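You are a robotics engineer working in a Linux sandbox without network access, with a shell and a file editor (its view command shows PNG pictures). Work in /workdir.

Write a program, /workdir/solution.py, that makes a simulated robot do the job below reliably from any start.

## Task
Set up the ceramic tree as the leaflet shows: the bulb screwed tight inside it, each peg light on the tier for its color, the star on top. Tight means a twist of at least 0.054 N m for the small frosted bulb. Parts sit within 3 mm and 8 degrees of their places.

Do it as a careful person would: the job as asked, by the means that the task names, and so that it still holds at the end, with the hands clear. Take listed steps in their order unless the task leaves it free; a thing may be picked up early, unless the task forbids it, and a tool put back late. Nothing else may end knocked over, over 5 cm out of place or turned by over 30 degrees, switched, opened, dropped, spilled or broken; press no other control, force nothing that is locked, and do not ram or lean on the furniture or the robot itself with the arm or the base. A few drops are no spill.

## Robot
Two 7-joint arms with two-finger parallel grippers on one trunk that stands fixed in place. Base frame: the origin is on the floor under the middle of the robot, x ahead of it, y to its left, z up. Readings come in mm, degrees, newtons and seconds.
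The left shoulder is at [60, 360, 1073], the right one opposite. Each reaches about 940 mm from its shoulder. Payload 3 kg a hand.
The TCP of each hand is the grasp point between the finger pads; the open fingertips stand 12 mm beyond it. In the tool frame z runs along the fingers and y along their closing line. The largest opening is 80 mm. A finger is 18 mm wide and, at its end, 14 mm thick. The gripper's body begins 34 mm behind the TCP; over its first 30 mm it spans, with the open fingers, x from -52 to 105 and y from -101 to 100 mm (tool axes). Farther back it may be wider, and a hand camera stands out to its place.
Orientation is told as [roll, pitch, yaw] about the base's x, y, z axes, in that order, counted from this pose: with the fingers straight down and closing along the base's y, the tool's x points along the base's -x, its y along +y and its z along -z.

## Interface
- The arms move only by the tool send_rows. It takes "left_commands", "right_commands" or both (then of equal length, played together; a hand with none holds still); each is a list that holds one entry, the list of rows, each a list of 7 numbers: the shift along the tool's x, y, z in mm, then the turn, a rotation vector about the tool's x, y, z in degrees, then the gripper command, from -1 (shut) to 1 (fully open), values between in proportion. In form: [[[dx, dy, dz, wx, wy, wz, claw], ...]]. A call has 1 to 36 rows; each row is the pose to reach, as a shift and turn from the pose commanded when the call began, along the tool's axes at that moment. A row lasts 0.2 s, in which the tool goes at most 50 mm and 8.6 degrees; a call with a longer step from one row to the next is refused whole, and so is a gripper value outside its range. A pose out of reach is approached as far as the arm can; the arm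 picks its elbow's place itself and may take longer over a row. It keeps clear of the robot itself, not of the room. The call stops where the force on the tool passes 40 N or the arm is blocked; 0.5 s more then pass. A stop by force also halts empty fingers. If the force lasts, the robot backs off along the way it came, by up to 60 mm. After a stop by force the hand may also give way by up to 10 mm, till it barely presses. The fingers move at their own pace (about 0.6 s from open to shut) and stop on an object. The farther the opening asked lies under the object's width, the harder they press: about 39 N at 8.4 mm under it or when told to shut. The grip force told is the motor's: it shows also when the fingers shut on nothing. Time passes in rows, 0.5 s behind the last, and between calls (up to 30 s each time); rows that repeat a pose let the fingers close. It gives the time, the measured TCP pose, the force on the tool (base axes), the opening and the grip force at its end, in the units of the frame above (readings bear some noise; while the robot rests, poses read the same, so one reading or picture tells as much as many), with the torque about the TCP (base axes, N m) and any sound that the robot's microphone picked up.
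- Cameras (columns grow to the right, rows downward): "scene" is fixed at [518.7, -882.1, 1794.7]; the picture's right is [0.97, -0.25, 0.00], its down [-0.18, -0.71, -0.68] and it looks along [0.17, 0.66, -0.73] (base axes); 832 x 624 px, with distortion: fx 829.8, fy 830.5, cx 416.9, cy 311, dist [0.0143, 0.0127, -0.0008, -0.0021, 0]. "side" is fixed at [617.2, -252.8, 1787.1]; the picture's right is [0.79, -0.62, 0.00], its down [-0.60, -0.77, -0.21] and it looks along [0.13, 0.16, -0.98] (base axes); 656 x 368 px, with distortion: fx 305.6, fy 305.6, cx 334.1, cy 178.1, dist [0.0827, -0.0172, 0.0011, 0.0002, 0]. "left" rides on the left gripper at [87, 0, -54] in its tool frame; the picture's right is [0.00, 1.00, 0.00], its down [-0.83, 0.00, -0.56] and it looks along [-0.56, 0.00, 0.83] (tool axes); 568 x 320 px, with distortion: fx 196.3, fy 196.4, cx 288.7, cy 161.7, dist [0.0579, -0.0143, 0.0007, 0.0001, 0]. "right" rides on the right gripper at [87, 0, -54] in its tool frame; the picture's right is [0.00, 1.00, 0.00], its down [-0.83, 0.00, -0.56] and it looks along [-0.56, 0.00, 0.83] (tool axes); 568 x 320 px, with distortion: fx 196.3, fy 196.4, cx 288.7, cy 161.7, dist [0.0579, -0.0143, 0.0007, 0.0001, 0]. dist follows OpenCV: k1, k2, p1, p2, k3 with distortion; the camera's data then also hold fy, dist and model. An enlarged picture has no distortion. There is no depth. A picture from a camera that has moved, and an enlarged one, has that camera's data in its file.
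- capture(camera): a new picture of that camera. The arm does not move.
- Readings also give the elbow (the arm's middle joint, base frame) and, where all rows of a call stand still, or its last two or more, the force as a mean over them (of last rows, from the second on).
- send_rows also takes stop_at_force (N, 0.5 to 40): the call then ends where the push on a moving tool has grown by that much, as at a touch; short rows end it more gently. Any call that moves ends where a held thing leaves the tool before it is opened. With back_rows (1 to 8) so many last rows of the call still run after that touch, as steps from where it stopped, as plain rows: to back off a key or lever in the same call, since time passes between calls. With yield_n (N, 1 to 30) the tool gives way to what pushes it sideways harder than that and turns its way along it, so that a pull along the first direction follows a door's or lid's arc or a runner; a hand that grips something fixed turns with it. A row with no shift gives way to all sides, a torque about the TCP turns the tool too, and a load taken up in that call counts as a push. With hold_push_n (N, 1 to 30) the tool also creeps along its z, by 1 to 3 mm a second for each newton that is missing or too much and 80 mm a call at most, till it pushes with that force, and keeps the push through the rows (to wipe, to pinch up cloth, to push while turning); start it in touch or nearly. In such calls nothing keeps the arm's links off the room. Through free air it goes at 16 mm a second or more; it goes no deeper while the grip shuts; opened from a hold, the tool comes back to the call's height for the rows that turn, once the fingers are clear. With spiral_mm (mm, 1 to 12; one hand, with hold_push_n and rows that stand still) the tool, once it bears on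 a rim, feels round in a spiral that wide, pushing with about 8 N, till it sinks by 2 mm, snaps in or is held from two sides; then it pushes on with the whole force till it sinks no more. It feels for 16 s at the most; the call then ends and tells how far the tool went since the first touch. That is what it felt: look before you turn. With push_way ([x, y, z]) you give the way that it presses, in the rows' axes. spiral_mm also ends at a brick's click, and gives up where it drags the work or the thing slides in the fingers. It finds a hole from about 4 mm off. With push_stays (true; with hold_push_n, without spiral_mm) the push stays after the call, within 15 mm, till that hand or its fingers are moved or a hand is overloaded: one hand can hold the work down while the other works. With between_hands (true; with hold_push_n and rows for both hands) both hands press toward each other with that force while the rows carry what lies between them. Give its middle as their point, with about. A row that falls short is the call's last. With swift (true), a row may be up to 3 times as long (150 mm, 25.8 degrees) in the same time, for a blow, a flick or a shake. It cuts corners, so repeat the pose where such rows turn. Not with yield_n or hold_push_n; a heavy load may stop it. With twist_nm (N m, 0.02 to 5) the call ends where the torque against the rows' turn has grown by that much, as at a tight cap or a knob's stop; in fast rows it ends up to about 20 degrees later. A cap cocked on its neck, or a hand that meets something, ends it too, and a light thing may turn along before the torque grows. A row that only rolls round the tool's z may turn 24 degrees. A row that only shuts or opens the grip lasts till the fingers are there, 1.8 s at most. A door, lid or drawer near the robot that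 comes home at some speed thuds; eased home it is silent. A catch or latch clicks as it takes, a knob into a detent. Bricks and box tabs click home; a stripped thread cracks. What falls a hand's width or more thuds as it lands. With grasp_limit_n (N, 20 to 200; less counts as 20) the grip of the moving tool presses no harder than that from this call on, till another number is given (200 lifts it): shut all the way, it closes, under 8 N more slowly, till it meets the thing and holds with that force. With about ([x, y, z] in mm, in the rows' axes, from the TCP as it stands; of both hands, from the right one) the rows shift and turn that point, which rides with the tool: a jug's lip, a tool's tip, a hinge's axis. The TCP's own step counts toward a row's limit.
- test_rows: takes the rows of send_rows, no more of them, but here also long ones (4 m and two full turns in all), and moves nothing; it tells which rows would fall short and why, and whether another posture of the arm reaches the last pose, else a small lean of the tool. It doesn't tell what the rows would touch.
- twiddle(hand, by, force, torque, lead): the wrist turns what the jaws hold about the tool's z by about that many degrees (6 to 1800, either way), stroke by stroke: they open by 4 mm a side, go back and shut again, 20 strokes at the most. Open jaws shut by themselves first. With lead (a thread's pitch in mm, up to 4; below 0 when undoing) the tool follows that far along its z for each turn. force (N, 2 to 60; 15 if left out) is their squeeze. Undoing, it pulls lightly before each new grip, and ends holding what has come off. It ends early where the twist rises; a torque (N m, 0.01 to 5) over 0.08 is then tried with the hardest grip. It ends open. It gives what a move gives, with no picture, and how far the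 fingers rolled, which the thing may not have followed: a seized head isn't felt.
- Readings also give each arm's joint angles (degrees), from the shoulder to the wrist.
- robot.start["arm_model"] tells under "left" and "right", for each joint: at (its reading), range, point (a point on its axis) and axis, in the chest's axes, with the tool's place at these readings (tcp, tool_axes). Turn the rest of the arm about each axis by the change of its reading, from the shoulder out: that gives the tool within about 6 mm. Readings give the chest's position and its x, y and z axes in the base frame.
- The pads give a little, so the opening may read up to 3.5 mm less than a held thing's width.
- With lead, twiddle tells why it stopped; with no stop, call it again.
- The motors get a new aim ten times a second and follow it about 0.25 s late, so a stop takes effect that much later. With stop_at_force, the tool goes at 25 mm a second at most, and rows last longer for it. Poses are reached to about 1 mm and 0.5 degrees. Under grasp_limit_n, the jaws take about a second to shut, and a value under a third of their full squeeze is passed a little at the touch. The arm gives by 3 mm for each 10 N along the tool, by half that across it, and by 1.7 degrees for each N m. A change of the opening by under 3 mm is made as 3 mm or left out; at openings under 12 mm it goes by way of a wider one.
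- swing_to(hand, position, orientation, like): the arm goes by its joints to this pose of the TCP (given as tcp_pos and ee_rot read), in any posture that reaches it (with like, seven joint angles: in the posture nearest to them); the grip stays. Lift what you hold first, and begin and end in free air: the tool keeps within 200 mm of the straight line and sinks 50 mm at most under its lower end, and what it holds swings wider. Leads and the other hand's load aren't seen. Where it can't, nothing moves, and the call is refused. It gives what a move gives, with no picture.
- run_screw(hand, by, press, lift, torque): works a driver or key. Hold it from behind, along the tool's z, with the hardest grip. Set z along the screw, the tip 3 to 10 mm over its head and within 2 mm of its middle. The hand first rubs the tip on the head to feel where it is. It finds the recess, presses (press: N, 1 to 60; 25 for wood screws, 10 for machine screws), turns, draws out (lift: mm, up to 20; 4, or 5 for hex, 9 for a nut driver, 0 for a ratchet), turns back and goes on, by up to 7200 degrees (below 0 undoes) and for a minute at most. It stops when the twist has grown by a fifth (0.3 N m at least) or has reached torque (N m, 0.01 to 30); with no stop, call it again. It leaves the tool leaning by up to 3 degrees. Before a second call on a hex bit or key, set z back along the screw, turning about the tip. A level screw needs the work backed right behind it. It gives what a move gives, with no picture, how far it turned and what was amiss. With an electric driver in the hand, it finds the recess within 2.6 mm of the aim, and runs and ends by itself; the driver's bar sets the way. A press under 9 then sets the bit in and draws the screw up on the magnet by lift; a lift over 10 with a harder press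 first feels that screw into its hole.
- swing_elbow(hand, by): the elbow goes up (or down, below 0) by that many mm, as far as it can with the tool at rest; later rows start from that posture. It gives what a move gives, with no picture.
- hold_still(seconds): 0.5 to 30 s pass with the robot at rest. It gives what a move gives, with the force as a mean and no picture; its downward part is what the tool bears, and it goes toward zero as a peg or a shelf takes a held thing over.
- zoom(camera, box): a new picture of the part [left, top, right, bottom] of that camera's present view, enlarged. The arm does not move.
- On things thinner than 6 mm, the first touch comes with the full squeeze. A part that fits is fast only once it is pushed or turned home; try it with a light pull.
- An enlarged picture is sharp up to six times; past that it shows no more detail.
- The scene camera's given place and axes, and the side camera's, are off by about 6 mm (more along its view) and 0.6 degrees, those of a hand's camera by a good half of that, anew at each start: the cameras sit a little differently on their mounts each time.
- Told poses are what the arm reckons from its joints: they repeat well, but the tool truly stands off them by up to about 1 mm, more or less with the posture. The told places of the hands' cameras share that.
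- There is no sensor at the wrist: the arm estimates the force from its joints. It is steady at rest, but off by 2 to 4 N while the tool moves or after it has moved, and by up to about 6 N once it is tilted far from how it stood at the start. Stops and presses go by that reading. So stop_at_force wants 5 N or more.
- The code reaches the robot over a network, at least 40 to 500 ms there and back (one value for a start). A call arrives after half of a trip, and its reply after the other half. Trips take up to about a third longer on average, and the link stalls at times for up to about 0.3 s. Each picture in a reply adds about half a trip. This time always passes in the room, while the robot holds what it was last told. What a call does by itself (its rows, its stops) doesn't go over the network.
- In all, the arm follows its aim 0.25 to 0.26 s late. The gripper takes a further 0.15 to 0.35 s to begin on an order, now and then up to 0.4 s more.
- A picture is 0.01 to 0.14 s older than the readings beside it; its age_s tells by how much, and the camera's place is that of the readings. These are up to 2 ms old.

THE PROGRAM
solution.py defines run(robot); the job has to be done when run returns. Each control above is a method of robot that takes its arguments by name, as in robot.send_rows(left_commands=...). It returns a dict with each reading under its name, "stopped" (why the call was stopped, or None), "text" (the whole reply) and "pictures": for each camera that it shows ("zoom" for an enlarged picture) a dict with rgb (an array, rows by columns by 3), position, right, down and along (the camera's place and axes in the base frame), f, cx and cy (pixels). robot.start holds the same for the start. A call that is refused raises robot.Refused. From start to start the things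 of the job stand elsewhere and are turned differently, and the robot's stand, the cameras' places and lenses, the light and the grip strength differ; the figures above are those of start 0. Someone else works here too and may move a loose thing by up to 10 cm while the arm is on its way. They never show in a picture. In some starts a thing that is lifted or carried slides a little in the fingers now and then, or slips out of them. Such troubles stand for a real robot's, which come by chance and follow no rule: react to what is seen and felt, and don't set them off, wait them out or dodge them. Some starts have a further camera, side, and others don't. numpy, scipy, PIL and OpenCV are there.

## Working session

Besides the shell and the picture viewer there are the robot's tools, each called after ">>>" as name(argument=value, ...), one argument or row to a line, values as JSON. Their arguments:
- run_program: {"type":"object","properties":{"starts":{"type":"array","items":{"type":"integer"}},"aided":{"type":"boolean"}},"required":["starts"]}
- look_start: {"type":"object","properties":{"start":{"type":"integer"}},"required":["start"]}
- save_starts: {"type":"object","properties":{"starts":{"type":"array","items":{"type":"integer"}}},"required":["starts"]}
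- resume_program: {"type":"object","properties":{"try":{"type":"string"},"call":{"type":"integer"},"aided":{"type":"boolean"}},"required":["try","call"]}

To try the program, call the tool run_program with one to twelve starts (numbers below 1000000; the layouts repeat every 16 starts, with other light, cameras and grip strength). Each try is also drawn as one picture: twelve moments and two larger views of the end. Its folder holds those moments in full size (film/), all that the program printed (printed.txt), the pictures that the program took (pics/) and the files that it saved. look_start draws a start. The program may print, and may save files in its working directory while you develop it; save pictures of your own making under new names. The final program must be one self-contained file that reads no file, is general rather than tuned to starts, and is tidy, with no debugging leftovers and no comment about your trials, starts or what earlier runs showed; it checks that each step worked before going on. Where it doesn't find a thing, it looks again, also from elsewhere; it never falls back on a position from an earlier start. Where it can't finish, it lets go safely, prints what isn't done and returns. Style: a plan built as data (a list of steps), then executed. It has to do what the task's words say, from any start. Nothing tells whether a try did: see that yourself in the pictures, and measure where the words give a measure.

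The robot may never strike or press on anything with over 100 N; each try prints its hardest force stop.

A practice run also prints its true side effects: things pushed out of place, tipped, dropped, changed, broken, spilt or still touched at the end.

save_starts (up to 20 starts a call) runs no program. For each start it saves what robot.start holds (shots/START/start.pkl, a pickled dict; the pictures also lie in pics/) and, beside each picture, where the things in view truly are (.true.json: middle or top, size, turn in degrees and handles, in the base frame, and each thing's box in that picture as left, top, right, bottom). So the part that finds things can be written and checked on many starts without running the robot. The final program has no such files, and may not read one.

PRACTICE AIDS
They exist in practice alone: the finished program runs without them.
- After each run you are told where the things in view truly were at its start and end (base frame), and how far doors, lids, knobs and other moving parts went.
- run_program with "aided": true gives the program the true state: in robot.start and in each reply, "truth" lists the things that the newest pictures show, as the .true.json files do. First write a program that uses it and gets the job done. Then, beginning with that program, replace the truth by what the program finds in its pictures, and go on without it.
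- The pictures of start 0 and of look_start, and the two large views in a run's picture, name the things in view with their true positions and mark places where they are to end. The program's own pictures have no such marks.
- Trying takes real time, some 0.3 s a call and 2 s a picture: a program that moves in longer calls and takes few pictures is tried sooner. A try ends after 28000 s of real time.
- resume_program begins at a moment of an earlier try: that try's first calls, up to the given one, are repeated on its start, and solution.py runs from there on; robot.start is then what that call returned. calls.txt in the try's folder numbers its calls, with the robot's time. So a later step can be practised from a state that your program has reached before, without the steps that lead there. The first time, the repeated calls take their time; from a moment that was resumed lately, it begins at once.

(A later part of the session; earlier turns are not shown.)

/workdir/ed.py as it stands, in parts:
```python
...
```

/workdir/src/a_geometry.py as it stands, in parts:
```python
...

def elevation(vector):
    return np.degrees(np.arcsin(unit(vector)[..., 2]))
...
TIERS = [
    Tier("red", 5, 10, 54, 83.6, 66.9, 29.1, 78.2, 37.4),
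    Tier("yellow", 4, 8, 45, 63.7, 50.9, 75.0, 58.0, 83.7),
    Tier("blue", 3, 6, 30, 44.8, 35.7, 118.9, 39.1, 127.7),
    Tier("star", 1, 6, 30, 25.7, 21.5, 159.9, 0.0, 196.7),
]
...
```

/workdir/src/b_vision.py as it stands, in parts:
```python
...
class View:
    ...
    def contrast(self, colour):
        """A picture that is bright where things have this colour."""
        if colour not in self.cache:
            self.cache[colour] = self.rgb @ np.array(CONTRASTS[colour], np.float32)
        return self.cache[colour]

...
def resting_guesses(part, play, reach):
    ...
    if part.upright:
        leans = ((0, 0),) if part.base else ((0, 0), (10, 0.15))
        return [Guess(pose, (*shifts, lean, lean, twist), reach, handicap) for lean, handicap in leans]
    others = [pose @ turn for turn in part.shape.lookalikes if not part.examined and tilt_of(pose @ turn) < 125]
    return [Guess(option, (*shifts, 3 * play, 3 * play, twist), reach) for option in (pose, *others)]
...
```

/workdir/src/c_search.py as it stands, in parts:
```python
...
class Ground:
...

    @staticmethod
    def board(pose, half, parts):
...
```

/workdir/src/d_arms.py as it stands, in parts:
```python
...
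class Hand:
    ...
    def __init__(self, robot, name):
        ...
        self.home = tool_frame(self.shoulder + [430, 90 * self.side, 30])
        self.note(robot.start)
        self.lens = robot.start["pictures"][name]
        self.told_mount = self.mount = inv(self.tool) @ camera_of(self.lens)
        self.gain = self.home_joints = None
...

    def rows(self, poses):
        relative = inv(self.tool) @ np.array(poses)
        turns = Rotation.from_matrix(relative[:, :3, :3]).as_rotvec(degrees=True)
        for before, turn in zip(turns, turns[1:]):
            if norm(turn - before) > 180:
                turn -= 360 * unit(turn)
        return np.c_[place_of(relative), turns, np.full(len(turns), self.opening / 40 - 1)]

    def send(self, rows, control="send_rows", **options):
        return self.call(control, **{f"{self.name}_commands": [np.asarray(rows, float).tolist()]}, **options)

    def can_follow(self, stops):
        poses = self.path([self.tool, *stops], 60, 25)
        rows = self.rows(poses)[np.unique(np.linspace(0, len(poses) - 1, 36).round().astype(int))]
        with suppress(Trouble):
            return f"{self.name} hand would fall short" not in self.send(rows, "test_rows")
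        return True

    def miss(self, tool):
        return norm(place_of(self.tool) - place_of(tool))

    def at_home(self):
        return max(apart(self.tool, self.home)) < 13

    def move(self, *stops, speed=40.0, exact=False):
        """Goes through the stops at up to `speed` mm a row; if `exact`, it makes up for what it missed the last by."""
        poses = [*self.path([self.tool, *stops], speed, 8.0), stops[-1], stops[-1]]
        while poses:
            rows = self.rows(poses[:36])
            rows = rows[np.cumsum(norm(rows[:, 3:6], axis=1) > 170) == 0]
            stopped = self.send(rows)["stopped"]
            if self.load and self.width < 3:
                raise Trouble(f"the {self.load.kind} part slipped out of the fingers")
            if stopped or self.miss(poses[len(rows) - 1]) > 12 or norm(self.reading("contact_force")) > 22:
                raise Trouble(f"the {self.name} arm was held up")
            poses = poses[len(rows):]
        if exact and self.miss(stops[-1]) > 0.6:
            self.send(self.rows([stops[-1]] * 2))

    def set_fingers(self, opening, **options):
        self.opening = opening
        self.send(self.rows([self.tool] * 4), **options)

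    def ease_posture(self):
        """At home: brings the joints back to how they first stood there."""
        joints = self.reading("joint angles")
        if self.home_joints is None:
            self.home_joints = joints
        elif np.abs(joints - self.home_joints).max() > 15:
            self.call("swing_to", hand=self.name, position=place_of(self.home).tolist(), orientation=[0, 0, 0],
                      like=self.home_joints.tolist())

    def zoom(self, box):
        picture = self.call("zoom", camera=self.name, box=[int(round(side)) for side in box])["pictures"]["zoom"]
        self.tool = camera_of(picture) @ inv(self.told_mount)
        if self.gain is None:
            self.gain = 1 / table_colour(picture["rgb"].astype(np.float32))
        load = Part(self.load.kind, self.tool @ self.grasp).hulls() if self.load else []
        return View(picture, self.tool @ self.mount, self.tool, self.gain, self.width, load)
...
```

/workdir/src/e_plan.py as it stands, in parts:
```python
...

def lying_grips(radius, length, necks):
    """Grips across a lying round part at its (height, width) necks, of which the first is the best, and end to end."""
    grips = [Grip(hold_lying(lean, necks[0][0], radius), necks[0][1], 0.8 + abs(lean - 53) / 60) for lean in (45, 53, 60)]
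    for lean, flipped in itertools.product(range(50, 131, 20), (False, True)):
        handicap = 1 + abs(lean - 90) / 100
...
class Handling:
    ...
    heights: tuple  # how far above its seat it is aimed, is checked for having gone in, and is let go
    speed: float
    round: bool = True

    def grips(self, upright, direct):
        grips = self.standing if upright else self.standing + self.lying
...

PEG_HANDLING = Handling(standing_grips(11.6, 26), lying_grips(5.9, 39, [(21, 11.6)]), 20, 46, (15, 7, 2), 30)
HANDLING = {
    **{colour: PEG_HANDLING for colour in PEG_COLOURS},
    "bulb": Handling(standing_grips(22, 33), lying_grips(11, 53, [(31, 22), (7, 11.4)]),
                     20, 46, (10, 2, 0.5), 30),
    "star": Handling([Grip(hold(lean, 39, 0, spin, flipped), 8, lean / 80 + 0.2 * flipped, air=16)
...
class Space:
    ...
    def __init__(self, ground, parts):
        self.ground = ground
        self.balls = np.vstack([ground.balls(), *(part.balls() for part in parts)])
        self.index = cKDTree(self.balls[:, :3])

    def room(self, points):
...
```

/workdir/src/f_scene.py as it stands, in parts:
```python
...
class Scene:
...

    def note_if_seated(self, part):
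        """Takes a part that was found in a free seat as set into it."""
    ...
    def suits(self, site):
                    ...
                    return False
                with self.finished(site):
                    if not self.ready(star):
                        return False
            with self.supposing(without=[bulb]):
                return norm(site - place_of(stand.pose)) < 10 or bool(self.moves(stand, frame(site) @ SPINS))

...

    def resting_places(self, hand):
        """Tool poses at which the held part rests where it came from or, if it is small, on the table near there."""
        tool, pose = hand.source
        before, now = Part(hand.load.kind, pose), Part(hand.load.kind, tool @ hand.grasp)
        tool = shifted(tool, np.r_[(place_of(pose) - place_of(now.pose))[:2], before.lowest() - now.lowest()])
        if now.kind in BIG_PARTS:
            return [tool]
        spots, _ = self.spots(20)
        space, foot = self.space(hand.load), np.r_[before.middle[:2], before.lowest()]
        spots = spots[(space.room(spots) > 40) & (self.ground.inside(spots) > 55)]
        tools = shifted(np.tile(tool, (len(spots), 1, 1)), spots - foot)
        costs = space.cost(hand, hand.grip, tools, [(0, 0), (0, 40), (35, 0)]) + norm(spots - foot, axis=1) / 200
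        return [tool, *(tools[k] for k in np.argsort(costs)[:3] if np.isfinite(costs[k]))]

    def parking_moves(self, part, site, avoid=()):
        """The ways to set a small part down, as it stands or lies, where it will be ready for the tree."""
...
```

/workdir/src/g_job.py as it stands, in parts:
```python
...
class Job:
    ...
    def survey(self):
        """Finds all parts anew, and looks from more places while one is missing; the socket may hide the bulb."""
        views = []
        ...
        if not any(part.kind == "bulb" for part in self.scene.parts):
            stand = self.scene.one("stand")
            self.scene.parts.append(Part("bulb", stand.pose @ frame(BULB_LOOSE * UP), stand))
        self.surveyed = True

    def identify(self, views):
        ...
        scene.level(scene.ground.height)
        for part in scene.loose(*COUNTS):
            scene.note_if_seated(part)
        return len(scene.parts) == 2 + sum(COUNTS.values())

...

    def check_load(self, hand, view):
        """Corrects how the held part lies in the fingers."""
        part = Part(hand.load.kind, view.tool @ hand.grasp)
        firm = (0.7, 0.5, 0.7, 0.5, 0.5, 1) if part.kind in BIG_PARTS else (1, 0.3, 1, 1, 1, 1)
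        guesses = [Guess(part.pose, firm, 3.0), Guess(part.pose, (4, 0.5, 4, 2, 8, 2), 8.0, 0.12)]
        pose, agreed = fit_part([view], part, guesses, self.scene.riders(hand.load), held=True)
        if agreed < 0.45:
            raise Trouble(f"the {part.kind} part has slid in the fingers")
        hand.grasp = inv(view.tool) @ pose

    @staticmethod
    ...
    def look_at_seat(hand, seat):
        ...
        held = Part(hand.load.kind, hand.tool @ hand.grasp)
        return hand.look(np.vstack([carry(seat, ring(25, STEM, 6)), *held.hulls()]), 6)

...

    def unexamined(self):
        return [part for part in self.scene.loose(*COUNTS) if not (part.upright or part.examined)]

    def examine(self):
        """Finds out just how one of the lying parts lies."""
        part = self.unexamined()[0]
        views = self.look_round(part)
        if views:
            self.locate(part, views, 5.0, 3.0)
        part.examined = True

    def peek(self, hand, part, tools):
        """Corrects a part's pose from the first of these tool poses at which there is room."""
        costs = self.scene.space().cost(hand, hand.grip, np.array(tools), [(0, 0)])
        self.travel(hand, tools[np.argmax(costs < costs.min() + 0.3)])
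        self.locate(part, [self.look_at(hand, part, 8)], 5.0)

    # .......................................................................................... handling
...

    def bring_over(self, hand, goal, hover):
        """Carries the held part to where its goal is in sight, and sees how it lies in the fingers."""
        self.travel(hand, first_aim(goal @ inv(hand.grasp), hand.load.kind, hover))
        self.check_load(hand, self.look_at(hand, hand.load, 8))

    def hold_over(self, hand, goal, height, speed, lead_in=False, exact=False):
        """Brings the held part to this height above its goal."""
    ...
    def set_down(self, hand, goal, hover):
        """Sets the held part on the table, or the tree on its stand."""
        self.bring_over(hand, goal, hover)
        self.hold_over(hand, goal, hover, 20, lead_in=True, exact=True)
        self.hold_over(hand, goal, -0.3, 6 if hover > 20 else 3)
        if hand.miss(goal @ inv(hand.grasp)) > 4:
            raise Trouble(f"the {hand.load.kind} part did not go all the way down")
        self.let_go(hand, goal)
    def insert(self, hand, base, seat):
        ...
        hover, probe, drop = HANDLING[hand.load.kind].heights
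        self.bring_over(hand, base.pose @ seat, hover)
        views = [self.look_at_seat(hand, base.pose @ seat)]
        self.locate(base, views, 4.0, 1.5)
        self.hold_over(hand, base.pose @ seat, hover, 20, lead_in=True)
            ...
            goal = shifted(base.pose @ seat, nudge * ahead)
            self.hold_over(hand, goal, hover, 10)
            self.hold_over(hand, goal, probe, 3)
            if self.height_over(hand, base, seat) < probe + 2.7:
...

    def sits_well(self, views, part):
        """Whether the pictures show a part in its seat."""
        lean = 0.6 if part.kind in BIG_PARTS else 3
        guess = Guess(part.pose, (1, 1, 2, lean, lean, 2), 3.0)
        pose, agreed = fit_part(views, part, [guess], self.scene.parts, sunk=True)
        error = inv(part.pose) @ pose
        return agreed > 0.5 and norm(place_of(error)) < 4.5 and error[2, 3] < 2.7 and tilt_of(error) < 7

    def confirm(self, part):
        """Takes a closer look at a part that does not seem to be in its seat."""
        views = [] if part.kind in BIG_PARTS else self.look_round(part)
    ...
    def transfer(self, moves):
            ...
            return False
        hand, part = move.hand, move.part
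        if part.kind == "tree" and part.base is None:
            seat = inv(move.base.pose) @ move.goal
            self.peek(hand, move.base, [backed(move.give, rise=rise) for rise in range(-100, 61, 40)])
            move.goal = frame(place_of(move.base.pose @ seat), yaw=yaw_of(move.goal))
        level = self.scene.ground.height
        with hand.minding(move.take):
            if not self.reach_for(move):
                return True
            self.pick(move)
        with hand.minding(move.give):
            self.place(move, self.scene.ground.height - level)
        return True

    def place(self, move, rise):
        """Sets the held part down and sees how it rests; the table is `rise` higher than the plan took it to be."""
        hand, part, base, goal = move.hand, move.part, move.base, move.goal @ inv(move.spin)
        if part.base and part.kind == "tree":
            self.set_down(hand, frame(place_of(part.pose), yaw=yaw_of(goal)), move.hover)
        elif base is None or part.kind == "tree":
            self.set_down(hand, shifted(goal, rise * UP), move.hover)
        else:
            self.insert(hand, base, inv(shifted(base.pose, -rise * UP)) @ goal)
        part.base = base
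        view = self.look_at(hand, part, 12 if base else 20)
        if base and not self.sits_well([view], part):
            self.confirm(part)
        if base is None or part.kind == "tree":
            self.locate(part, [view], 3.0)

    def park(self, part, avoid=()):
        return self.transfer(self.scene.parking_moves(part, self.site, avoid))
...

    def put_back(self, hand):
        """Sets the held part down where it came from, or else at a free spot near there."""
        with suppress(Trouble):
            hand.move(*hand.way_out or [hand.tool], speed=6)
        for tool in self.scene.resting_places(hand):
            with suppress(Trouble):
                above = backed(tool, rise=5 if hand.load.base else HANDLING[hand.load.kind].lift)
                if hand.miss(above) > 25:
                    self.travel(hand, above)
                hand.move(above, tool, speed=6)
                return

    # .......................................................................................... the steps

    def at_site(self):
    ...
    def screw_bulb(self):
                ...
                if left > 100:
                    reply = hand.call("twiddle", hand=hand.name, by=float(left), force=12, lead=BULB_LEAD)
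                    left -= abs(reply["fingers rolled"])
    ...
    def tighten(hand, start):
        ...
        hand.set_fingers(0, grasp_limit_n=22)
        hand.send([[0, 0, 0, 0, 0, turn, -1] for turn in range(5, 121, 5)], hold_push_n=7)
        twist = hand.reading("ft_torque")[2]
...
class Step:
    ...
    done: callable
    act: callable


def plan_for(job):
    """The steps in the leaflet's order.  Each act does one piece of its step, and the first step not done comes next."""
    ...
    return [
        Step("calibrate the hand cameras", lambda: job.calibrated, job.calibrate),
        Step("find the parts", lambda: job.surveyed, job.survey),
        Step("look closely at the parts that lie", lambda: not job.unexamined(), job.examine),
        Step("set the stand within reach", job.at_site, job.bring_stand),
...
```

```bash
cd /workdir; cp -r src src_018; python3 - <<'E'
from ed import *
# ---- model
sub('a','''    Tier("red", 5, 10, 54, 83.6, 66.9, 29.1, 78.2, 37.4),
    Tier("yellow", 4, 8, 45, 63.7, 50.9, 75.0, 58.0, 83.7),
    Tier("blue", 3, 6, 30, 44.8, 35.7, 118.9, 39.1, 127.7),
    Tier("star", 1, 6, 30, 25.7, 21.5, 159.9, 0.0, 196.7),''','''    Tier("red", 5, 10, 54, 83.6, 66.9, 28.4, 78.2, 38.4),
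    Tier("yellow", 4, 8, 45, 63.7, 50.9, 74.3, 58.0, 84.1),
    Tier("blue", 3, 6, 30, 44.8, 35.7, 118.2, 39.1, 128.0),
    Tier("star", 1, 6, 30, 25.7, 21.5, 159.2, 0.0, 196.7),''')
# ---- contrast
sub('b','''            self.cache[colour] = self.rgb @ np.array(CONTRASTS[colour], np.float32)
''','''            shade = (self.rgb.max(2) + 0.6) / 1.3 if colour in (*PEG_COLOURS, "brass") else 1
            self.cache[colour] = self.rgb @ np.array(CONTRASTS[colour], np.float32) / shade
''')
sub('b','"""A picture that is bright where things have this colour."""','"""A picture that is bright where things have this colour, in the shade as in the light."""')
# ---- arms
sub('d','''        self.note(robot.start)
''','''        self.note(robot.start)
        self.aim = self.tool    # the pose that the arm holds to, which is what rows count from
''')
cut('d','    def rows(self, poses):','    def miss(self, tool):','''    def rows(self, poses):
        relative = inv(self.aim) @ np.array(poses)
        turns = Rotation.from_matrix(relative[:, :3, :3]).as_rotvec(degrees=True)
        for before, turn in zip(turns, turns[1:]):
            if norm(turn - before) > 180:
                turn -= 360 * unit(turn)
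        return np.c_[place_of(relative), turns, np.full(len(turns), self.opening / 40 - 1)]

    def act(self, control, **arguments):
        """Runs a control after which the arm holds to where it has come."""
        reply = self.call(control, **arguments)
        self.aim = self.tool
        return reply

    def send(self, poses, **options):
        """Sends poses as rows, and tells why the arm stopped if it did."""
        stopped = self.act("send_rows", **{f"{self.name}_commands": [self.rows(poses).tolist()]}, **options)["stopped"]
        if not (stopped or "hold_push_n" in options):
            if self.force() > 7:
                self.aim = poses[-1]
            elif self.miss(poses[-1]) < 2.5:
                self.aim = blend(poses[-1], self.tool, 0.25)
        return stopped

    def can_follow(self, stops):
        poses = self.path([self.tool, *stops], 60, 25)
        rows = self.rows(poses)[np.unique(np.linspace(0, len(poses) - 1, 36).round().astype(int))]
        with suppress(Trouble):
            reply = self.call("test_rows", **{f"{self.name}_commands": [rows.tolist()]})
            return f"{self.name} hand would fall short" not in reply
        return True

    def force(self):
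        return norm(self.reading("contact_force"))

''')
cut('d','    def move(self, *stops','    def zoom(self, box):','''    def move(self, *stops, speed=40.0, exact=False):
        """Goes through the stops at up to `speed` mm a row; if `exact`, it makes up for what it missed the last by."""
        poses = [*self.path([self.tool, *stops], speed, 8.0), stops[-1], stops[-1]]
        while poses:
            count = np.sum(np.cumsum(norm(self.rows(poses[:36])[:, 3:6], axis=1) > 170) == 0)
            stopped = self.send(poses[:count])
            if self.load and (self.width < 3 or "left the tool" in (stopped or "")):
                kind, self.load = self.load.kind, None
                raise Trouble(f"the {kind} part slipped out of the fingers")
            if stopped or self.miss(poses[count - 1]) > 12 or self.force() > 22:
                raise Trouble(f"the {self.name} arm was held up")
            poses = poses[count:]
        if exact and self.miss(stops[-1]) > 1.1:
            self.aim = self.tool
            self.send([stops[-1]] * 2)

    def feel_to(self, tool):
        """Goes slowly to a pose, or till the tool touches something."""
        self.send(self.path([self.tool, tool], max(3, self.miss(tool) / 20), 8.0), stop_at_force=7)

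    def set_fingers(self, opening, **options):
        self.opening = opening
        self.send([self.aim] * 4, **options)

    def ease_posture(self):
        """At home: brings the joints back to how they first stood there."""
        joints = self.reading("joint angles")
        if self.home_joints is None:
            self.home_joints = joints
        elif np.abs(joints - self.home_joints).max() > 15:
            self.act("swing_to", hand=self.name, position=place_of(self.home).tolist(), orientation=[0, 0, 0],
                     like=self.home_joints.tolist())

''')
sub('a','''def elevation(vector):''','''def blend(pose, other, share):
    """The pose that lies this share of the way to the other one."""
    step = inv(pose) @ other
    step[:3, :3] = Rotation.from_rotvec(share * Rotation.from_matrix(step[:3, :3]).as_rotvec()).as_matrix()
    step[:3, 3] *= share
    return pose @ step


def elevation(vector):''')
E
grep -n "left the tool" runs/018*/dbg.txt | cut -c1-260 | head; grep -n "orientation_of\|def standing_grips" src/*.py | head; cat mock.py | head -120
```

```text
runs/018_start1606/dbg.txt:625:[ 469  935.0]      send_rows r [ 753.5 -137.3  928.6] [  0.3 -27.4  49.6] w 0.0 F [-0.7 -1.  -1.6] Tz -0.1  stopped in row 10 (right hand): the held thing left the tool; the commanded pose is now the measured one ['heard: thud']
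runs/018_start1606/dbg.txt:720:[ 541 1072.7]      send_rows r [ 758.6 -378.8  811. ] [ 0.1 37.9 89.5] w 5.2 F [ 2.7  0.2 -1.2] Tz -0.28  stopped in row 9 (right hand): the held thing left the tool; the commanded pose is now the measured one 
src/a_geometry.py:36:def orientation_of(tool):
src/d_arms.py:97:        values = np.c_[place_of(stops), orientation_of(stops)[:, :2], self.middle_yaw(stops) + self.roll(stops)]
src/e_plan.py:41:def standing_grips(width, height):
import sys,time,pickle,glob,json
SRC=''.join(open(f).read() for f in sorted(glob.glob('src/*.py')))
exec(SRC)
import lay
np.set_printoptions(precision=1,suppress=True,linewidth=170)
class Mock:
    class Refused(Exception): pass
    def __init__(s,n):
        s.start=pickle.load(open(f'shots/{n}/start.pkl','rb'));s.r={k:v for k,v in s.start.items() if k!='pictures'};s.r['stopped']=None;s.calls=0;s.rows=0
    def send_rows(s,left_commands=None,right_commands=None,**k):
        h='left' if left_commands else 'right';R=np.array((left_commands or right_commands)[0]);assert len(R)<=36
        d=np.diff(np.vstack([np.zeros(7),R]),axis=0);rot=Rotation.from_rotvec(np.vstack([np.zeros(3),R[:,3:6]]),degrees=True)
        assert norm(d[:,:3],axis=1).max()<=50 and np.degrees((rot[:-1].inv()*rot[1:]).magnitude()).max()<=8.6,d
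        T=tool_frame(s.r[h+'_tcp_pos'],s.r[h+'_ee_rot']);M=frame(R[-1,:3]);M[:3,:3]=rot[-1].as_matrix();T=T@M
        s.r=dict(s.r);s.r[h+'_tcp_pos']=place_of(T);s.r[h+'_ee_rot']=orientation_of(T);hand=[x for x in s.job.hands if x.name==h][0]
        s.r[h+'_width']=max((R[-1,6]+1)*40,hand.grip.width);s.r[h+'_contact_force']=[0,0,0];s.r[h+'_ft_torque']=[0,0,.2*(R[-1,6]<-.9)];s.calls+=1;s.rows+=len(R);return s.r
    def test_rows(s,**k): return {}
    def twiddle(s,by,**k): return {**s.r,'fingers rolled':by}
def true_parts(n):
    out=[]
    for t in lay.things(n):
        k=lay.kind(t['name']);c=np.array(t['centre'],float);H={'stand':24,'tree':98.5,'star':29.5,'bulb':26.5}.get(k,19.5)
        if t['tilt']<5: p=frame([*c[:2],t['foot_top_z'][0]],yaw=t['yaw'])
        else: p=frame(c,pitch=t['tilt'],yaw=AXES.get((n,k),0))@frame(-H*UP)
        out.append(Part(k,p))
    return out
def fill(s,sc):
    P,G=sc;s.parts=[Part(k,p) for k,p in P];g=Ground.__new__(Ground);g.__dict__.update(G);s.ground=g
    B=[]
    for b in G['boards']:
        x=Board.__new__(Board);x.__dict__.update(b);B.append(x)
    g.boards=B;g.far_end=max(p.middle[0] for p in s.parts)+85;s.level(g.height)
if __name__=='__main__':
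  SC=pickle.load(open('tmp/scenes.pkl','rb'))
  for n in map(int,sys.argv[1].split(',')):
    rob=Mock(n);t0=time.time();LOG=[]
    oi=Job.__init__
    def init(s,r): oi(s,r);rob.job=s
    Job.__init__=init
    Hand.zoom=lambda s,box:None;Hand.calibrate=lambda s:True
    def identify(s,views):
        if s.scene.parts: return True
        fill(s.scene,SC[n]);return True
    Job.identify=identify;Job.locate=lambda *a,**k:None;Job.check_load=lambda *a:None
    Job.sits_well=lambda *a:True;Job.bulb_excess=lambda s:(s.look_round(s.scene.one('bulb')),0)[1];Job.height_over=lambda *a:0
    class V: eye=np.zeros(3)
    Hand.zoom=lambda s,box:V
    op=Job.pick
    def pick(s,m):
        T=m.take;G=m.goal@m.grip.tool
        LOG.append(f"{m.hand.name[0].upper()}{m.part.kind[:4]}{'>' if m.base else '~'}{m.cost:.1f}")
        if len(sys.argv)>2: print(f'  {time.time()-t0:5.1f}',m.hand.name,m.part.kind,'seat' if m.base else 'PARK',place_of(T),orientation_of(T),'->',place_of(G),orientation_of(G),'%.2f'%m.cost,m.grip.skew)
        return op(s,m)
    Job.pick=pick
    run(rob);Job.pick=op;Job.__init__=oi
    j=rob.job;print(n,'OK' if j.mounted('star') else 'FAIL','site',j.site,'t%.0f'%(time.time()-t0),'calls',rob.calls,'rows',rob.rows,*LOG)
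```

```bash
cd /workdir; python3 - <<'E'
from ed import *
# ---- vision
sub('b','''        leans = ((0, 0),) if part.base else ((0, 0), (10, 0.15))
        return [Guess(pose, (*shifts, lean, lean, twist), reach, handicap) for lean, handicap in leans]
''','''        plumb = frame(part.middle - part.shape.middle * UP, yaw=yaw_of(pose))
        return [Guess(plumb, (*shifts, 0, 0, twist), reach), Guess(pose, (*shifts, 10, 10, twist), reach, 0.15)]
''')
# ---- grips
cut('e','def standing_grips','def lying_grips','''def standing_grips(width, height):
    """Grips on a standing round part; those that open less far, or that can only park it, come second."""
    holds = [(hold(lean, height, 5), handicap, True) for lean, handicap in ((26, 0), (31, 0.2), (20, 0.3))]
    holds += [(hold(lean, height, min(lean, 5), flipped=True), 0.6 + lean / 100, False) for lean in (0, 25, 35, 41, 46)]
    return [Grip(tool, width, handicap + extra, direct, air=air)
            for tool, handicap, direct in holds for air, extra in ((12, 0), (7, 0.45))]


''')
sub('e','for lean, flipped in itertools.product(range(50, 131, 20), (False, True)):','for lean, flipped in itertools.product((40, 50, 70, 90, 110, 130, 140), (False, True)):')
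sub('e','''    speed: float
    round: bool = True
''','''    speed: float
    round: bool = True
    sight: tuple = (25, STEM)   # the radius and the height of a ring round its seat that must be in the picture
''')
sub('e','standing_grips(11.6, 26), lying_grips(5.9, 39, [(21, 11.6)]), 20, 46, (15, 7, 2), 30)','standing_grips(11.6, 26.7), lying_grips(5.9, 39, [(21, 11.6)]), 20, 46, (14.5, 6, 1.4), 30)')
sub('e','20, 46, (10, 2, 0.5), 30),','20, 46, (11, 1.5, 0.3), 30, sight=(50, -20)),')
sub('e','''        self.balls = np.vstack([ground.balls(), *(part.balls() for part in parts)])
        self.index = cKDTree(self.balls[:, :3])
''','''        self.balls = np.vstack([ground.balls(), *(part.balls() + [0, 0, 0, self.berth(part)] for part in parts)])
        self.index = cKDTree(self.balls[:, :3])

    def berth(self, part):
        """A peg that stands free topples at a touch, and is given more room."""
        return 1.5 * (part.kind in PEG_COLOURS and part.upright and part.lowest() < self.ground.height + 5)
''')
# ---- scene
cut('f','    def note_if_seated(self, part):','    @staticmethod','''    def seat_near(self, part):
        """The free seat that a loose part may be in, to judge by where it is; None if there is none."""
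        _, seats = self.seats(part.kind)
        gaps = norm(carry(seats, [part.shape.middle * UP])[:, 0] - part.middle, axis=1)
        return seats[np.argmin(gaps + apart(seats, part.pose)[1] / 1000)] if gaps.min() < 16 else None

    def footing(self, base):
        """The frame that a place to set a part down keeps to: the base's, or else the table's."""
        return base.pose if base else frame(self.ground.height * UP)

''')
cut('f','    def resting_places(self, hand):','    def parking_moves','''    def resting_places(self, hand):
        """Tool poses at which the held part rests as it did before: at free spots if it is small, and where it was."""
        tool, pose = hand.source
        before, space = Part(hand.load.kind, pose), self.space(hand.load)
        spots, reach = self.spots(20)
        spots = spots[(space.room(spots) > 50) & (self.ground.inside(spots) > 60) & (reach.min(1) < 760)]
        if before.kind in BIG_PARTS or not len(spots):
            return [tool]
        rest = shifted(tool, -np.r_[before.middle[:2], before.lowest()])
        nearest = spots[np.argsort(norm(spots - place_of(hand.tool), axis=1))[:30]]
        tools = np.vstack([frame(spot) @ SPINS[::2] @ rest for spot in nearest])
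        costs = space.cost(hand, hand.grip, tools, [(0, 2), (0, 40), (35, 2)]) + apart(tools, hand.tool)[1] / 90
        return [*(tools[k] for k in np.argsort(costs)[:3] if np.isfinite(costs[k])), tool]

''')
# ---- job
sub('g','''        """Finds all parts anew, and looks from more places while one is missing; the socket may hide the bulb."""''','''        """Finds all parts anew, and looks from more places while one is missing; a bulb may not show on the stand."""''')
sub('g','''            stand = self.scene.one("stand")
            self.scene.parts.append(Part("bulb", stand.pose @ frame(BULB_LOOSE * UP), stand))
''','''            self.scene.parts.append(Part("bulb", self.scene.seats("bulb")[1][0]))
''')
sub('g','''        for part in scene.loose(*COUNTS):
            scene.note_if_seated(part)
''','')
cut('g','    def check_load(self, hand, view):','    @staticmethod','''    def check_load(self, hand, view):
        """Corrects how the held part lies in the fingers, if the picture tells that clearly."""
        part = Part(hand.load.kind, view.tool @ hand.grasp)
        firm = (0.7, 0.5, 0.7, 0.5, 0.5, 1) if part.kind in BIG_PARTS else (1, 0.3, 1, 1, 1, 1)
        guesses = [Guess(part.pose, firm, 3.0), Guess(part.pose, (4, 0.5, 4, 2, 8, 2), 8.0, 0.12)]
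        pose, agreed = fit_part([view], part, guesses, self.scene.riders(hand.load), held=True)
        if agreed > 0.5:
            hand.grasp = inv(view.tool) @ pose

''')
sub('g','''        return hand.look(np.vstack([carry(seat, ring(25, STEM, 6)), *held.hulls()]), 6)''','''        return hand.look(np.vstack([carry(seat, ring(*HANDLING[held.kind].sight, 6)), *held.hulls()]), 6)''')
cut('g','    def unexamined(self):','    def peek(','''    def unexamined(self):
        return [part for part in self.scene.loose(*COUNTS)
                if not part.examined and (not part.upright or self.scene.seat_near(part) is not None)]

    def examine(self):
        """Finds out just how a loose part lies, or whether it is in its seat after all."""
        scene, part = self.scene, self.unexamined()[0]
        views, seat = self.look_round(part), scene.seat_near(part)
        with scene.supposing([] if seat is None else [(part, seat)]):
            seated = seat is not None and (not views or self.sits_well(views, part))
        if seated:
            part.pose, part.base = seat, scene.seats(part.kind)[0]
        elif views:
            self.locate(part, views, 5.0, 3.0)
        part.examined = True

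''')
cut('g','    def bring_over(self','    def hold_over(','''    def bring_over(self, hand, goal, hover):
        """Carries the held part to where its goal is in sight."""
        self.travel(hand, first_aim(goal @ inv(hand.grasp), hand.load.kind, hover))

''')
sub('g','''        self.bring_over(hand, goal, hover)
        self.hold_over(hand, goal, hover, 20, lead_in=True, exact=True)
''','''        self.bring_over(hand, goal, hover)
        if hand.load.kind in BIG_PARTS:
            self.check_load(hand, self.look_at(hand, hand.load, 8))
        self.hold_over(hand, goal, hover, 20, lead_in=True, exact=True)
''')
sub('g','''        self.bring_over(hand, base.pose @ seat, hover)
''','''        self.bring_over(hand, base.pose @ seat, hover)
        self.check_load(hand, self.look_at(hand, hand.load, 8))
''')
sub('g','''            self.hold_over(hand, goal, hover, 10)
''','''            self.hold_over(hand, goal, hover, 10, exact=True)
''')
cut('g','    def sits_well(self, views, part):','    def confirm(','''    def sits_well(self, views, part):
        """Whether the pictures show a part in its seat; the bulb may have been screwed in deeper."""
        lean = 0.6 if part.kind in BIG_PARTS else 3
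        guesses = [Guess(shifted(part.pose, -sink * UP), (1, 1, 2, lean, lean, 2), 3.0)
                   for sink in ((0, 4, 8) if part.kind == "bulb" else (0,))]
        pose, agreed = fit_part(views, part, guesses, self.scene.parts, sunk=True)
        shift = Part(part.kind, pose).middle - part.middle
        return agreed > 0.5 and norm(shift[:2]) < 5.5 and shift[2] < 3.2 and tilt_of(inv(part.pose) @ pose) < 9

''')
cut('g','''        hand, part = move.hand, move.part
        if part.kind == "tree" and part.base is None:''','    def park(','''        hand, part = move.hand, move.part
        seat = inv(self.scene.footing(move.base)) @ move.goal @ inv(move.spin)
        if part.kind == "tree" and part.base is None:
            self.peek(hand, move.base, [backed(move.give, rise=rise) for rise in range(-100, 61, 40)])
        with hand.minding(move.take):
            if not self.reach_for(move):
                return True
            self.pick(move)
        with hand.minding(move.give):
            self.place(move, seat)
        return True

    def place(self, move, seat):
        """Sets the held part down at a pose that is given in its footing's frame, and sees how it rests."""
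        hand, part, base = move.hand, move.part, move.base
        goal = self.scene.footing(base) @ seat
        if base and part.kind != "tree":
            self.insert(hand, base, seat)
        else:
            self.set_down(hand, frame(place_of(part.pose), yaw=yaw_of(goal)) if part.base else goal, move.hover)
        part.base = base
        if part.upright:
            view = self.look_at(hand, part, 12 if base else 20)
            if base and not self.sits_well([view], part):
                self.confirm(part)
            if base is None or part.kind == "tree":
                self.locate(part, [view], 3.0)

''')
cut('g','    def put_back(self, hand):','    # ....','''    def put_back(self, hand):
        """Sets the held part down gently at a free spot, or else where it came from."""
        places, rise = self.scene.resting_places(hand), 5 if hand.load.base else HANDLING[hand.load.kind].lift
        with suppress(Trouble):
            hand.move(*hand.way_out or [hand.tool], speed=6)
        for tool in places:
            with suppress(Trouble):
                if hand.miss(backed(tool, rise=rise)) > 25:
                    self.travel(hand, backed(tool, rise=rise))
                hand.move(backed(tool, rise=rise), speed=6)
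                hand.feel_to(tool)
                return

''')
sub('g','reply = hand.call("twiddle"','reply = hand.act("twiddle"')
sub('g','''        hand.send([[0, 0, 0, 0, 0, turn, -1] for turn in range(5, 121, 5)], hold_push_n=7)''','''        hand.send([hand.aim @ frame(yaw=turn) for turn in range(5, 121, 5)], hold_push_n=7)''')
sub('g','''    act: callable

''','''    act: callable
    asked: bool = True      # whether the task asks for it, or it only serves the other steps

''')
sub('g','''job.calibrate),''','''job.calibrate, False),''')
sub('g','''job.survey),''','''job.survey, False),''')
sub('g','''job.examine),''','''job.examine, False),''')
sub('g','''job.bring_stand),''','''job.bring_stand, False),''')
sub('g','''left = [step.name for step in plan if not step.done()]''','''left = [step.name for step in plan if step.asked and not step.done()]''')
E
cat > t46.py <<'E'
from rv import *
import mock
R=Run('018_start1600');rob=mock.Mock(0);j=Job(rob);s=j.scene;s.ground=R.ground();s.parts=R.parts(195)
for h in j.hands: h.tool=h.home
b=s.one('bulb');print(b.middle,bearing(axis_of(b.pose)),tilt_of(b.pose))
for h,g,p,c in s.holds(b): print(h.name,g.handicap,c,orientation_of(p@g.tool),h.roll(p@g.tool),h.strain(p@g.tool))
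print([(m.cost) for m in s.seat_moves(b)])
for d in range(-30,31,10):
    with s.supposing([(b,frame(b.middle,yaw=d)@shifted(b.pose,-b.middle))]): print(d,[(round(g.handicap,2),c) for h,g,p,c in s.holds(b)],[round(m.cost,1) for m in s.seat_moves(b)][:3])
E
python3 t46.py
```

```text
[715.5 444.6 761.1] 47.143616904898664 88.8530789885141
left 0.9166666666666667 [1.2] [[ 0.  28.9 47.1]] [84.8] [0.1]
[]
-30 [] []
-20 [(0.92, array([2.7]))] []
-10 [(0.92, array([1.6]))] []
0 [(0.92, array([1.2]))] []
10 [(0.8, array([1.5])), (0.92, array([0.9]))] [np.float64(2.6), np.float64(2.8), np.float64(2.9)]
20 [(0.8, array([1.])), (0.92, array([1.])), (0.93, array([1.8]))] [np.float64(2.1), np.float64(2.3), np.float64(2.4)]
30 [(0.8, array([1.1])), (0.92, array([1.1])), (0.93, array([1.1]))] [np.float64(2.2), np.float64(2.3), np.float64(2.3)]
```

```bash
cd /workdir; python3 - <<'E'
from ed import *
sub('e','def lying_grips(radius, length, necks):','def lying_grips(radius, length, necks, leans):')
sub('e','''    grips = [Grip(hold_lying(lean, necks[0][0], radius), necks[0][1], 0.8 + abs(lean - 53) / 60) for lean in (45, 53, 60)]''','''    grips = [Grip(hold_lying(lean, necks[0][0], radius), necks[0][1], 0.8 + abs(lean - 53) / 60) for lean in leans]''')
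sub('e','lying_grips(5.9, 39, [(21, 11.6)]), 20, 46, (14.5, 6, 1.4), 30)','lying_grips(5.9, 39, [(21, 11.6)], (45, 53, 60)),\n                        20, 46, (14.5, 6, 1.4), 30)')
sub('e','lying_grips(11, 53, [(31, 22), (7, 11.4)])','lying_grips(11, 53, [(31, 22), (7, 11.4)], (40, 45, 53))')
sub('f','''            with self.finished(site):
                space = self.space(part)
                later = np.min([self.pick_costs(space, hand, grip, part.kind, goals) for hand in self.hands
                                for grip in HANDLING[part.kind].grips(part.upright, True)], axis=0)
''','''            with self.supposing([(self.one("stand"), frame(site))]) if part.kind == "bulb" else self.finished(site):
                space = self.space(part)
                later = np.min([self.pick_costs(space, hand, grip, part.kind, goals) for hand in self.hands
                                for grip in HANDLING[part.kind].grips(part.upright, True)], axis=0)
            later = np.max([np.roll(later, turn) for turn in (-1, 0, 1)], axis=0)
''')
E
cat m2.py | head -40; python3 - <<'E'
import pickle,glob
SC=pickle.load(open('/workdir/tmp/scenes.pkl','rb'));print(sorted(SC))
E
```

```text
exec(open('mock.py').read().split("if __name__")[0])
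SC=pickle.load(open('tmp/scenes.pkl','rb'))
def scene(n):
    rob=Mock(n);j=Job(rob);s=j.scene;fill(s,SC[n]);return s
def why(s,part,top=14):
    sp=s.space(part);P=equal_poses(part);print(part.kind,part.middle,axis_of(part.pose),'low',part.lowest()-s.ground.height)
    for g in HANDLING[part.kind].grips(part.upright,False)[:top]:
        for h in s.hands:
            T=P@g.approach;ok=(np.abs(T[:,2,1])<=.14)&(T[:,2,2]<=-.45)
            for t in T[ok][:2]:
                path=np.array([backed(t,*x) for x in[(80,0),(30,0),(0,0),(0,46)]])
                if not np.isfinite(h.strain(path)).all(): continue
                G=[sp.gaps(path,carry(path,[np.add(l,hh)/2]),np.array([e]),np.abs(np.subtract(hh,l))/2-e).min() for l,hh,e in gripper_boxes(g)]
                print(' ',h.name,'%.2f'%g.handicap,g.skew,orientation_of(t),h.strain(path).max().round(2),np.array(G),sp.ball_gaps(path,WRIST_BALLS).min().round(1),sp.arm_gaps(h,g,path))
if __name__=='__main__':
    s=scene(int(sys.argv[1]));why(s,s.one(sys.argv[2]),int(sys.argv[3]));print([(place_of(b[0]),yaw_of(b[0]).round(),b[1],b[2]) for b in s.ground.boards])
[0, 1, 2, 4, 5, 8, 9, 10, 11, 13, 14, 15]
```

```bash
cd /workdir; python3 - <<'E'
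import pickle,glob,re
SC=pickle.load(open('/workdir/tmp/scenes.pkl','rb'))
for d in sorted(glob.glob('runs/018*')):
    n=int(d.split('start')[1])%16;f=pickle.load(open(d+'/dbg.pkl','rb'))['first']
    if f: SC[n]=f
pickle.dump(SC,open('tmp/scenes.pkl','wb'));print(sorted(SC))
E
(timeout 560 python3 mock.py 0,1,2,3,4,5,6,7 > tmp/m1.txt 2>&1 &  timeout 560 python3 mock.py 8,9,10,11,12,13,14,15 > tmp/m2.txt 2>&1; wait); cat tmp/m1.txt tmp/m2.txt | cut -c1-420
```

```text
[0, 1, 2, 3, 4, 5, 6, 7, 8, 9, 10, 11, 12, 13, 14, 15]
The tree is set up.
8 OK site [710.    0.  748.6] t9 calls 284 rows 2586 Lred~0.3 Rblue~0.0 Rstan~1.0 Rbulb~5.5 Rbulb>2.4 Ltree>0.0 Rred>1.2 Rred>0.7 Lred>0.7 Lred>0.9 Rtree>0.2 Rred>1.3 Ryell>1.7 Ryell>1.5 Ryell>1.3 Lyell>0.9 Rblue>0.9 Lblue>0.7 Rtree>0.2 Rblue>1.5 Lstar>0.3
The tree is set up.
9 OK site [629.8 -10.  749.1] t45 calls 302 rows 2897 Ryell~0.2 Rblue~0.1 Rstan~0.6 Lbulb~2.9 Lbulb>2.2 Ltree>0.0 Rred>0.4 Rred>0.7 Rred>1.5 Rred>1.4 Rred~3.9 Ltree>0.2 Rred>3.2 Ryell>0.5 Ryell>0.9 Ryell>2.1 Ltree>0.2 Ryell>1.1 Rblue>0.8 Lblue>0.8 Rblue>1.5 Lstar>0.0
The tree is set up.
10 OK site [720.1  80.  749. ] t9 calls 308 rows 2817 Ryell~0.4 Rblue~0.3 Rblue~2.0 Lstan~0.2 Lbulb~3.1 Lbulb>2.3 Ltree>0.0 Rred>0.6 Rred>0.5 Lred>0.5 Lred>2.7 Ltree>0.1 Rred>2.3 Ryell>0.6 Lyell>2.7 Lyell>2.8 Ltree>0.1 Ryell>0.4 Rblue>1.0 Rblue>2.0 Ltree>0.4 Rblue>0.7 Lstar>0.2
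The tree is set up.
11 OK site [770.   90.  751.4] t8 calls 275 rows 2506 Lbulb~3.1 Lstan~0.5 Rbulb>2.8 Ltree>0.4 Rred>1.5 Rred>0.8 Lred>0.4 Ltree>1.1 Lred>1.2 Lred>1.0 Ryell>1.2 Ryell>1.2 Lyell>3.2 Ltree>1.0 Ryell>0.4 Rblue>1.1 Ltree>1.4 Rblue>1.7 Rblue>2.2 Lstar>0.3
The tree is set up.
12 OK site [770.   80.  750.5] t7 calls 261 rows 2385 Lstan~0.2 Lbulb>2.8 Ltree>0.5 Rred>0.9 Lred>0.6 Lred>1.5 Rred>2.0 Ltree>1.2 Rred>0.4 Ryell>1.3 Ryell>2.1 Lyell>0.4 Ltree>1.2 Lyell>3.3 Rblue>0.8 Lblue>0.8 Ltree>1.3 Rblue>2.6 Lstar>0.3
The tree is set up.
13 OK site [770.1  80.  750.4] t8 calls 285 rows 2583 Ryell~0.1 Lstan~0.4 Lbulb~4.0 Rbulb>2.4 Ltree>0.5 Rred>0.5 Lred>0.7 Lred>1.7 Ltree>1.3 Rred>0.4 Rred>0.6 Ryell>1.1 Lyell>0.6 Ryell>3.0 Ltree>1.3 Ryell>1.6 Rblue>0.9 Lblue>1.0 Ltree>1.2 Rblue>1.9 Lstar>0.6
The tree is set up.
14 OK site [739.8  60.  749.7] t8 calls 317 rows 3012 Rred~0.2 Lred~0.1 Lyell~0.1 Rred~3.1 Lyell~0.6 Lstan~0.7 Lbulb>3.0 Ltree>0.0 Rred>2.6 Rred>0.4 Lred>1.2 Lred>2.1 Ltree>0.2 Rred>0.4 Ryell>0.9 Ryell>1.2 Lyell>1.1 Ltree>0.3 Lyell>0.4 Lblue>1.0 Rblue>1.3 Ltree>0.5 Rblue>1.3 Rstar>0.2
The tree is set up.
15 OK site [730.1  40.  751.3] t76 calls 344 rows 3125 Rred~0.4 Ryell~0.0 Ryell~1.8 Rblue~1.7 Lstan~1.0 Lbulb~8.0 Lbulb>2.5 Ltree>0.0 Rred>0.5 Rred>1.0 Lred>0.6 Ltree>0.4 Rred>2.0 Rred~3.8 Ltree>0.1 Rred>3.1 Lyell>0.4 Ryell>1.5 Ryell>1.4 Lblue~0.4 Lyell>1.7 Rblue>0.9 Ltree>0.7 Rblue>1.1 Rblue>1.2 Lstar>0.4
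```

```bash
cd /workdir; (for n in 0 1 2 3; do timeout 130 python3 -u mock.py $n; done > tmp/m1.txt 2>&1 &  for n in 4 5 6 7; do timeout 130 python3 -u mock.py $n; done > tmp/m2.txt 2>&1; wait); cat tmp/m1.txt tmp/m2.txt | grep -v "is set up" | cut -c1-420
```

```text
1 OK site [640.  20. 752.] t5 calls 284 rows 2680 Lred~0.2 Rblue~0.6 Rstan~0.2 Lbulb>3.0 Ltree>0.0 Rred>0.4 Lred>0.5 Rred>1.3 Rred>0.7 Rtree>0.2 Rred>0.4 Lyell>0.5 Ryell>1.1 Ryell>2.2 Ltree>0.1 Ryell>0.6 Rblue>0.9 Rblue>2.8 Rtree>0.2 Rblue>2.4 Lstar>0.1
2 OK site [750.1  90.  750.3] t7 calls 290 rows 2793 Ryell~3.5 Lstan~1.0 Rbulb~4.3 Rbulb>2.8 Ltree>0.0 Rred>1.2 Lred>0.6 Lred>1.9 Ltree>0.3 Rred>1.7 Lred>0.5 Ryell>1.2 Lyell>0.4 Ltree>0.5 Ryell>1.4 Ryell>3.4 Rblue>0.9 Lblue>0.8 Ltree>0.3 Rblue>1.8 Lstar>0.2
3 OK site [700.1 110.  751.5] t7 calls 288 rows 2725 Ryell~0.1 Lstan~0.3 Rbulb~6.4 Rbulb>2.2 Ltree>0.0 Rred>0.5 Lred>1.3 Rred>0.8 Lred>0.8 Ltree>0.2 Rred>0.4 Ryell>0.6 Ryell>0.4 Lyell>1.7 Ltree>0.1 Lyell>1.7 Rblue>0.9 Lblue>0.8 Ltree>0.1 Rblue>1.7 Lstar>0.1
4 OK site [669.9  20.  750.4] t8 calls 290 rows 2822 Rstan~0.9 Lbulb~3.5 Lbulb>2.3 Rred~4.6 Ltree>0.0 Rred>0.8 Rred>1.4 Rred>0.8 Rtree>0.7 Rred>0.5 Rred>0.5 Ryell>1.4 Ryell>1.6 Ryell>2.7 Rtree>0.1 Ryell>0.4 Lblue>0.9 Rblue>0.7 Ltree>0.2 Rblue>2.3 Lstar>0.0
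Could not set the blue pegs into their tier: the blue part can't be picked up.
Could not set the blue pegs into their tier: the blue part can't be picked up.
Could not set the blue pegs into their tier: the blue part can't be picked up.
Could not set the blue pegs into their tier: the blue part can't be picked up.
Could not set the blue pegs into their tier: the blue part can't be picked up.
Could not set the blue pegs into their tier: the blue part can't be picked up.
Could not set the blue pegs into their tier: the blue part can't be picked up.
Could not set the blue pegs into their tier: the blue part can't be picked up.
Could not set the blue pegs into their tier: the blue part can't be picked up.
Could not set the blue pegs into their tier: the blue part can't be picked up.
Could not set the blue pegs into their tier: the blue part can't be picked up.
Not done: set the blue pegs into their tier; set the star on top; look the tree over.
5 FAIL site [769.9 110.  751.5] t98 calls 385 rows 3739 Rred~5.1 Rred~2.0 Rred~2.5 Ryell~2.0 Ryell~2.1 Lstan~0.2 Lbulb~6.2 Rbulb>2.2 Ltree>0.2 Rred>0.5 Lred>0.4 Rred>0.4 Ltree>0.8 Rred>0.7 Lred>1.2 Ryell>0.6 Lyell>0.5 Ltree>0.9 Ryell>0.4 Ryell>0.5 Rblue>0.8 Lblue>1.9
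6 OK site [740.   30.  749.5] t7 calls 290 rows 2677 Rblue~0.1 Lstan~0.6 Lbulb~4.2 Lbulb>2.0 Ltree>0.3 Rred>1.0 Lred>0.5 Rred>1.1 Ltree>0.8 Rred>0.8 Rred>0.4 Ryell>0.4 Lyell>0.6 Ryell>1.0 Ltree>0.9 Ryell>1.1 Rblue>0.9 Ltree>1.1 Rblue>1.4 Rblue>1.1 Rstar>0.3
7 OK site [729.9  80.  750.4] t5 calls 268 rows 2479 Rbulb~3.0 Lstan~0.4 Lbulb>1.9 Ltree>0.0 Rred>0.9 Rred>0.6 Lred>1.7 Lred>1.5 Ltree>0.1 Rred>0.4 Lyell>0.5 Ryell>1.5 Lyell>1.9 Ltree>0.2 Ryell>0.8 Lblue>1.0 Rblue>2.2 Lblue>2.3 Lstar>0.2
```

```bash
cd /workdir; timeout 60 python3 -u mock.py 0 v | cut -c1-200 | tail -22; python3 - <<'E'
exec(open('m2.py').read().split("if __name__")[0])
for n in (0,5):
    s=scene(n);print(n,s.ground.height,s.ground.far_end,[(place_of(b.pose)[:2],round(yaw_of(b.pose)),b.half) for b in s.ground.boards])
    for p in s.parts: print('  ',p.kind,p.middle,'tilt %.0f'%tilt_of(p.pose),'brg %.0f'%bearing(axis_of(p.pose)),'low %.1f'%(p.lowest()-s.ground.height), 'best', min([g.handicap+c.min() for h,g,_,c in s.holds(p,False)],default=None) if p.kind in COUNTS else '')
E
```

```text
    0.4 right blue PARK [664.1 -25.6 777.6] [  0. -26. 135.] -> [ 661.2 -364.8  777.6] [  0. -26. 105.] 0.15 0.0
    7.0 right blue PARK [ 764.9 -256.6  788.1] [  0.   0. 105.] -> [ 759.9 -420.   777.6] [ 0.  0. 90.] 1.61 0.0
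   12.8 left stand PARK [852.4  10.1 801.1] [  0.  -38.  -23.8] -> [669.9  50.  801.1] [  0. -38. -90.] 0.79 0.0
   13.6 left bulb PARK [638.7 362.3 775.7] [   1.5    5.  -100. ] -> [595.4 460.  766.9] [  0.  20. -90.] 4.15 0.0
   13.6 left bulb seat [599.9 460.  767.3] [-0. 37. -0.] -> [665.2  47.3 823.9] [  0. -53.  30.] 2.14 0.0
   18.7 left tree seat [775.9 253.7 955.8] [  0.   -0.3 -64.9] -> [669.9  50.  981.9] [  0.   0. -90.] 0.01 0.0
   19.0 right red seat [ 717.3 -209.4  788.5] [  0. -26.  90.] -> [703.7 -26.  839. ] [  0. -26. 114.] 2.14 0.0
   19.3 left red seat [ 587.7 -276.9  777.6] [  0. -26. -60.] -> [685.9 131.5 839. ] [  0. -26. -87.] 0.49 0.0
   19.5 right red seat [ 741.6 -354.3  777.6] [  0. -26.  30.] -> [608.1  -5.7 839. ] [ -0. -26.  42.] 0.53 0.0
   19.6 right red seat [ 833.8 -325.6  777.6] [  0. -26.  30.] -> [597.3  90.4 839. ] [  0. -26. -15.] 0.77 0.0
   26.5 right yellow PARK [ 767.  -206.5  788.5] [  0.   0. 120.] -> [ 779.9 -360.   777.6] [  0.   0. 150.] 1.80 0.0
   32.7 right yellow PARK [677.8 -70.4 777.6] [  0. -26.  60.] -> [ 578.6 -324.8  777.6] [  0. -26.  75.] 0.14 0.0
   38.9 right yellow PARK [ 715.  -254.3  788.3] [  0.   0. 105.] -> [ 599.9 -400.   777.6] [ 0.  0. 90.] 1.51 0.0
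   44.7 right blue PARK [ 571.5 -108.8  765.9] [ 2.   5.  50.9] -> [ 660.3 -440.2  766.3] [-0. 20. 60.] 4.90 0.0
   49.7 right yellow PARK [ 587.1 -195.1  777.6] [  0. -26. 105.] -> [581.2 -84.8 777.6] [  0. -26. 105.] 0.06 0.0
   54.3 right yellow PARK [581.2 -84.8 777.6] [  0. -26. 105.] -> [ 582.4 -204.3  777.6] [  0. -26. 120.] 0.08 0.0
   59.1 right yellow PARK [ 776.4 -363.5  777.6] [  0. -26.  45.] -> [ 735.6 -482.5  777.6] [  0. -26.  30.] 0.01 0.0Traceback (most recent call last):
  File "<stdin>", line 1, in <module>
  File "<string>", line 1
    exec(open('mock.py').read().split("
                                      ^
SyntaxError: unterminated string literal (detected at line 1)
```

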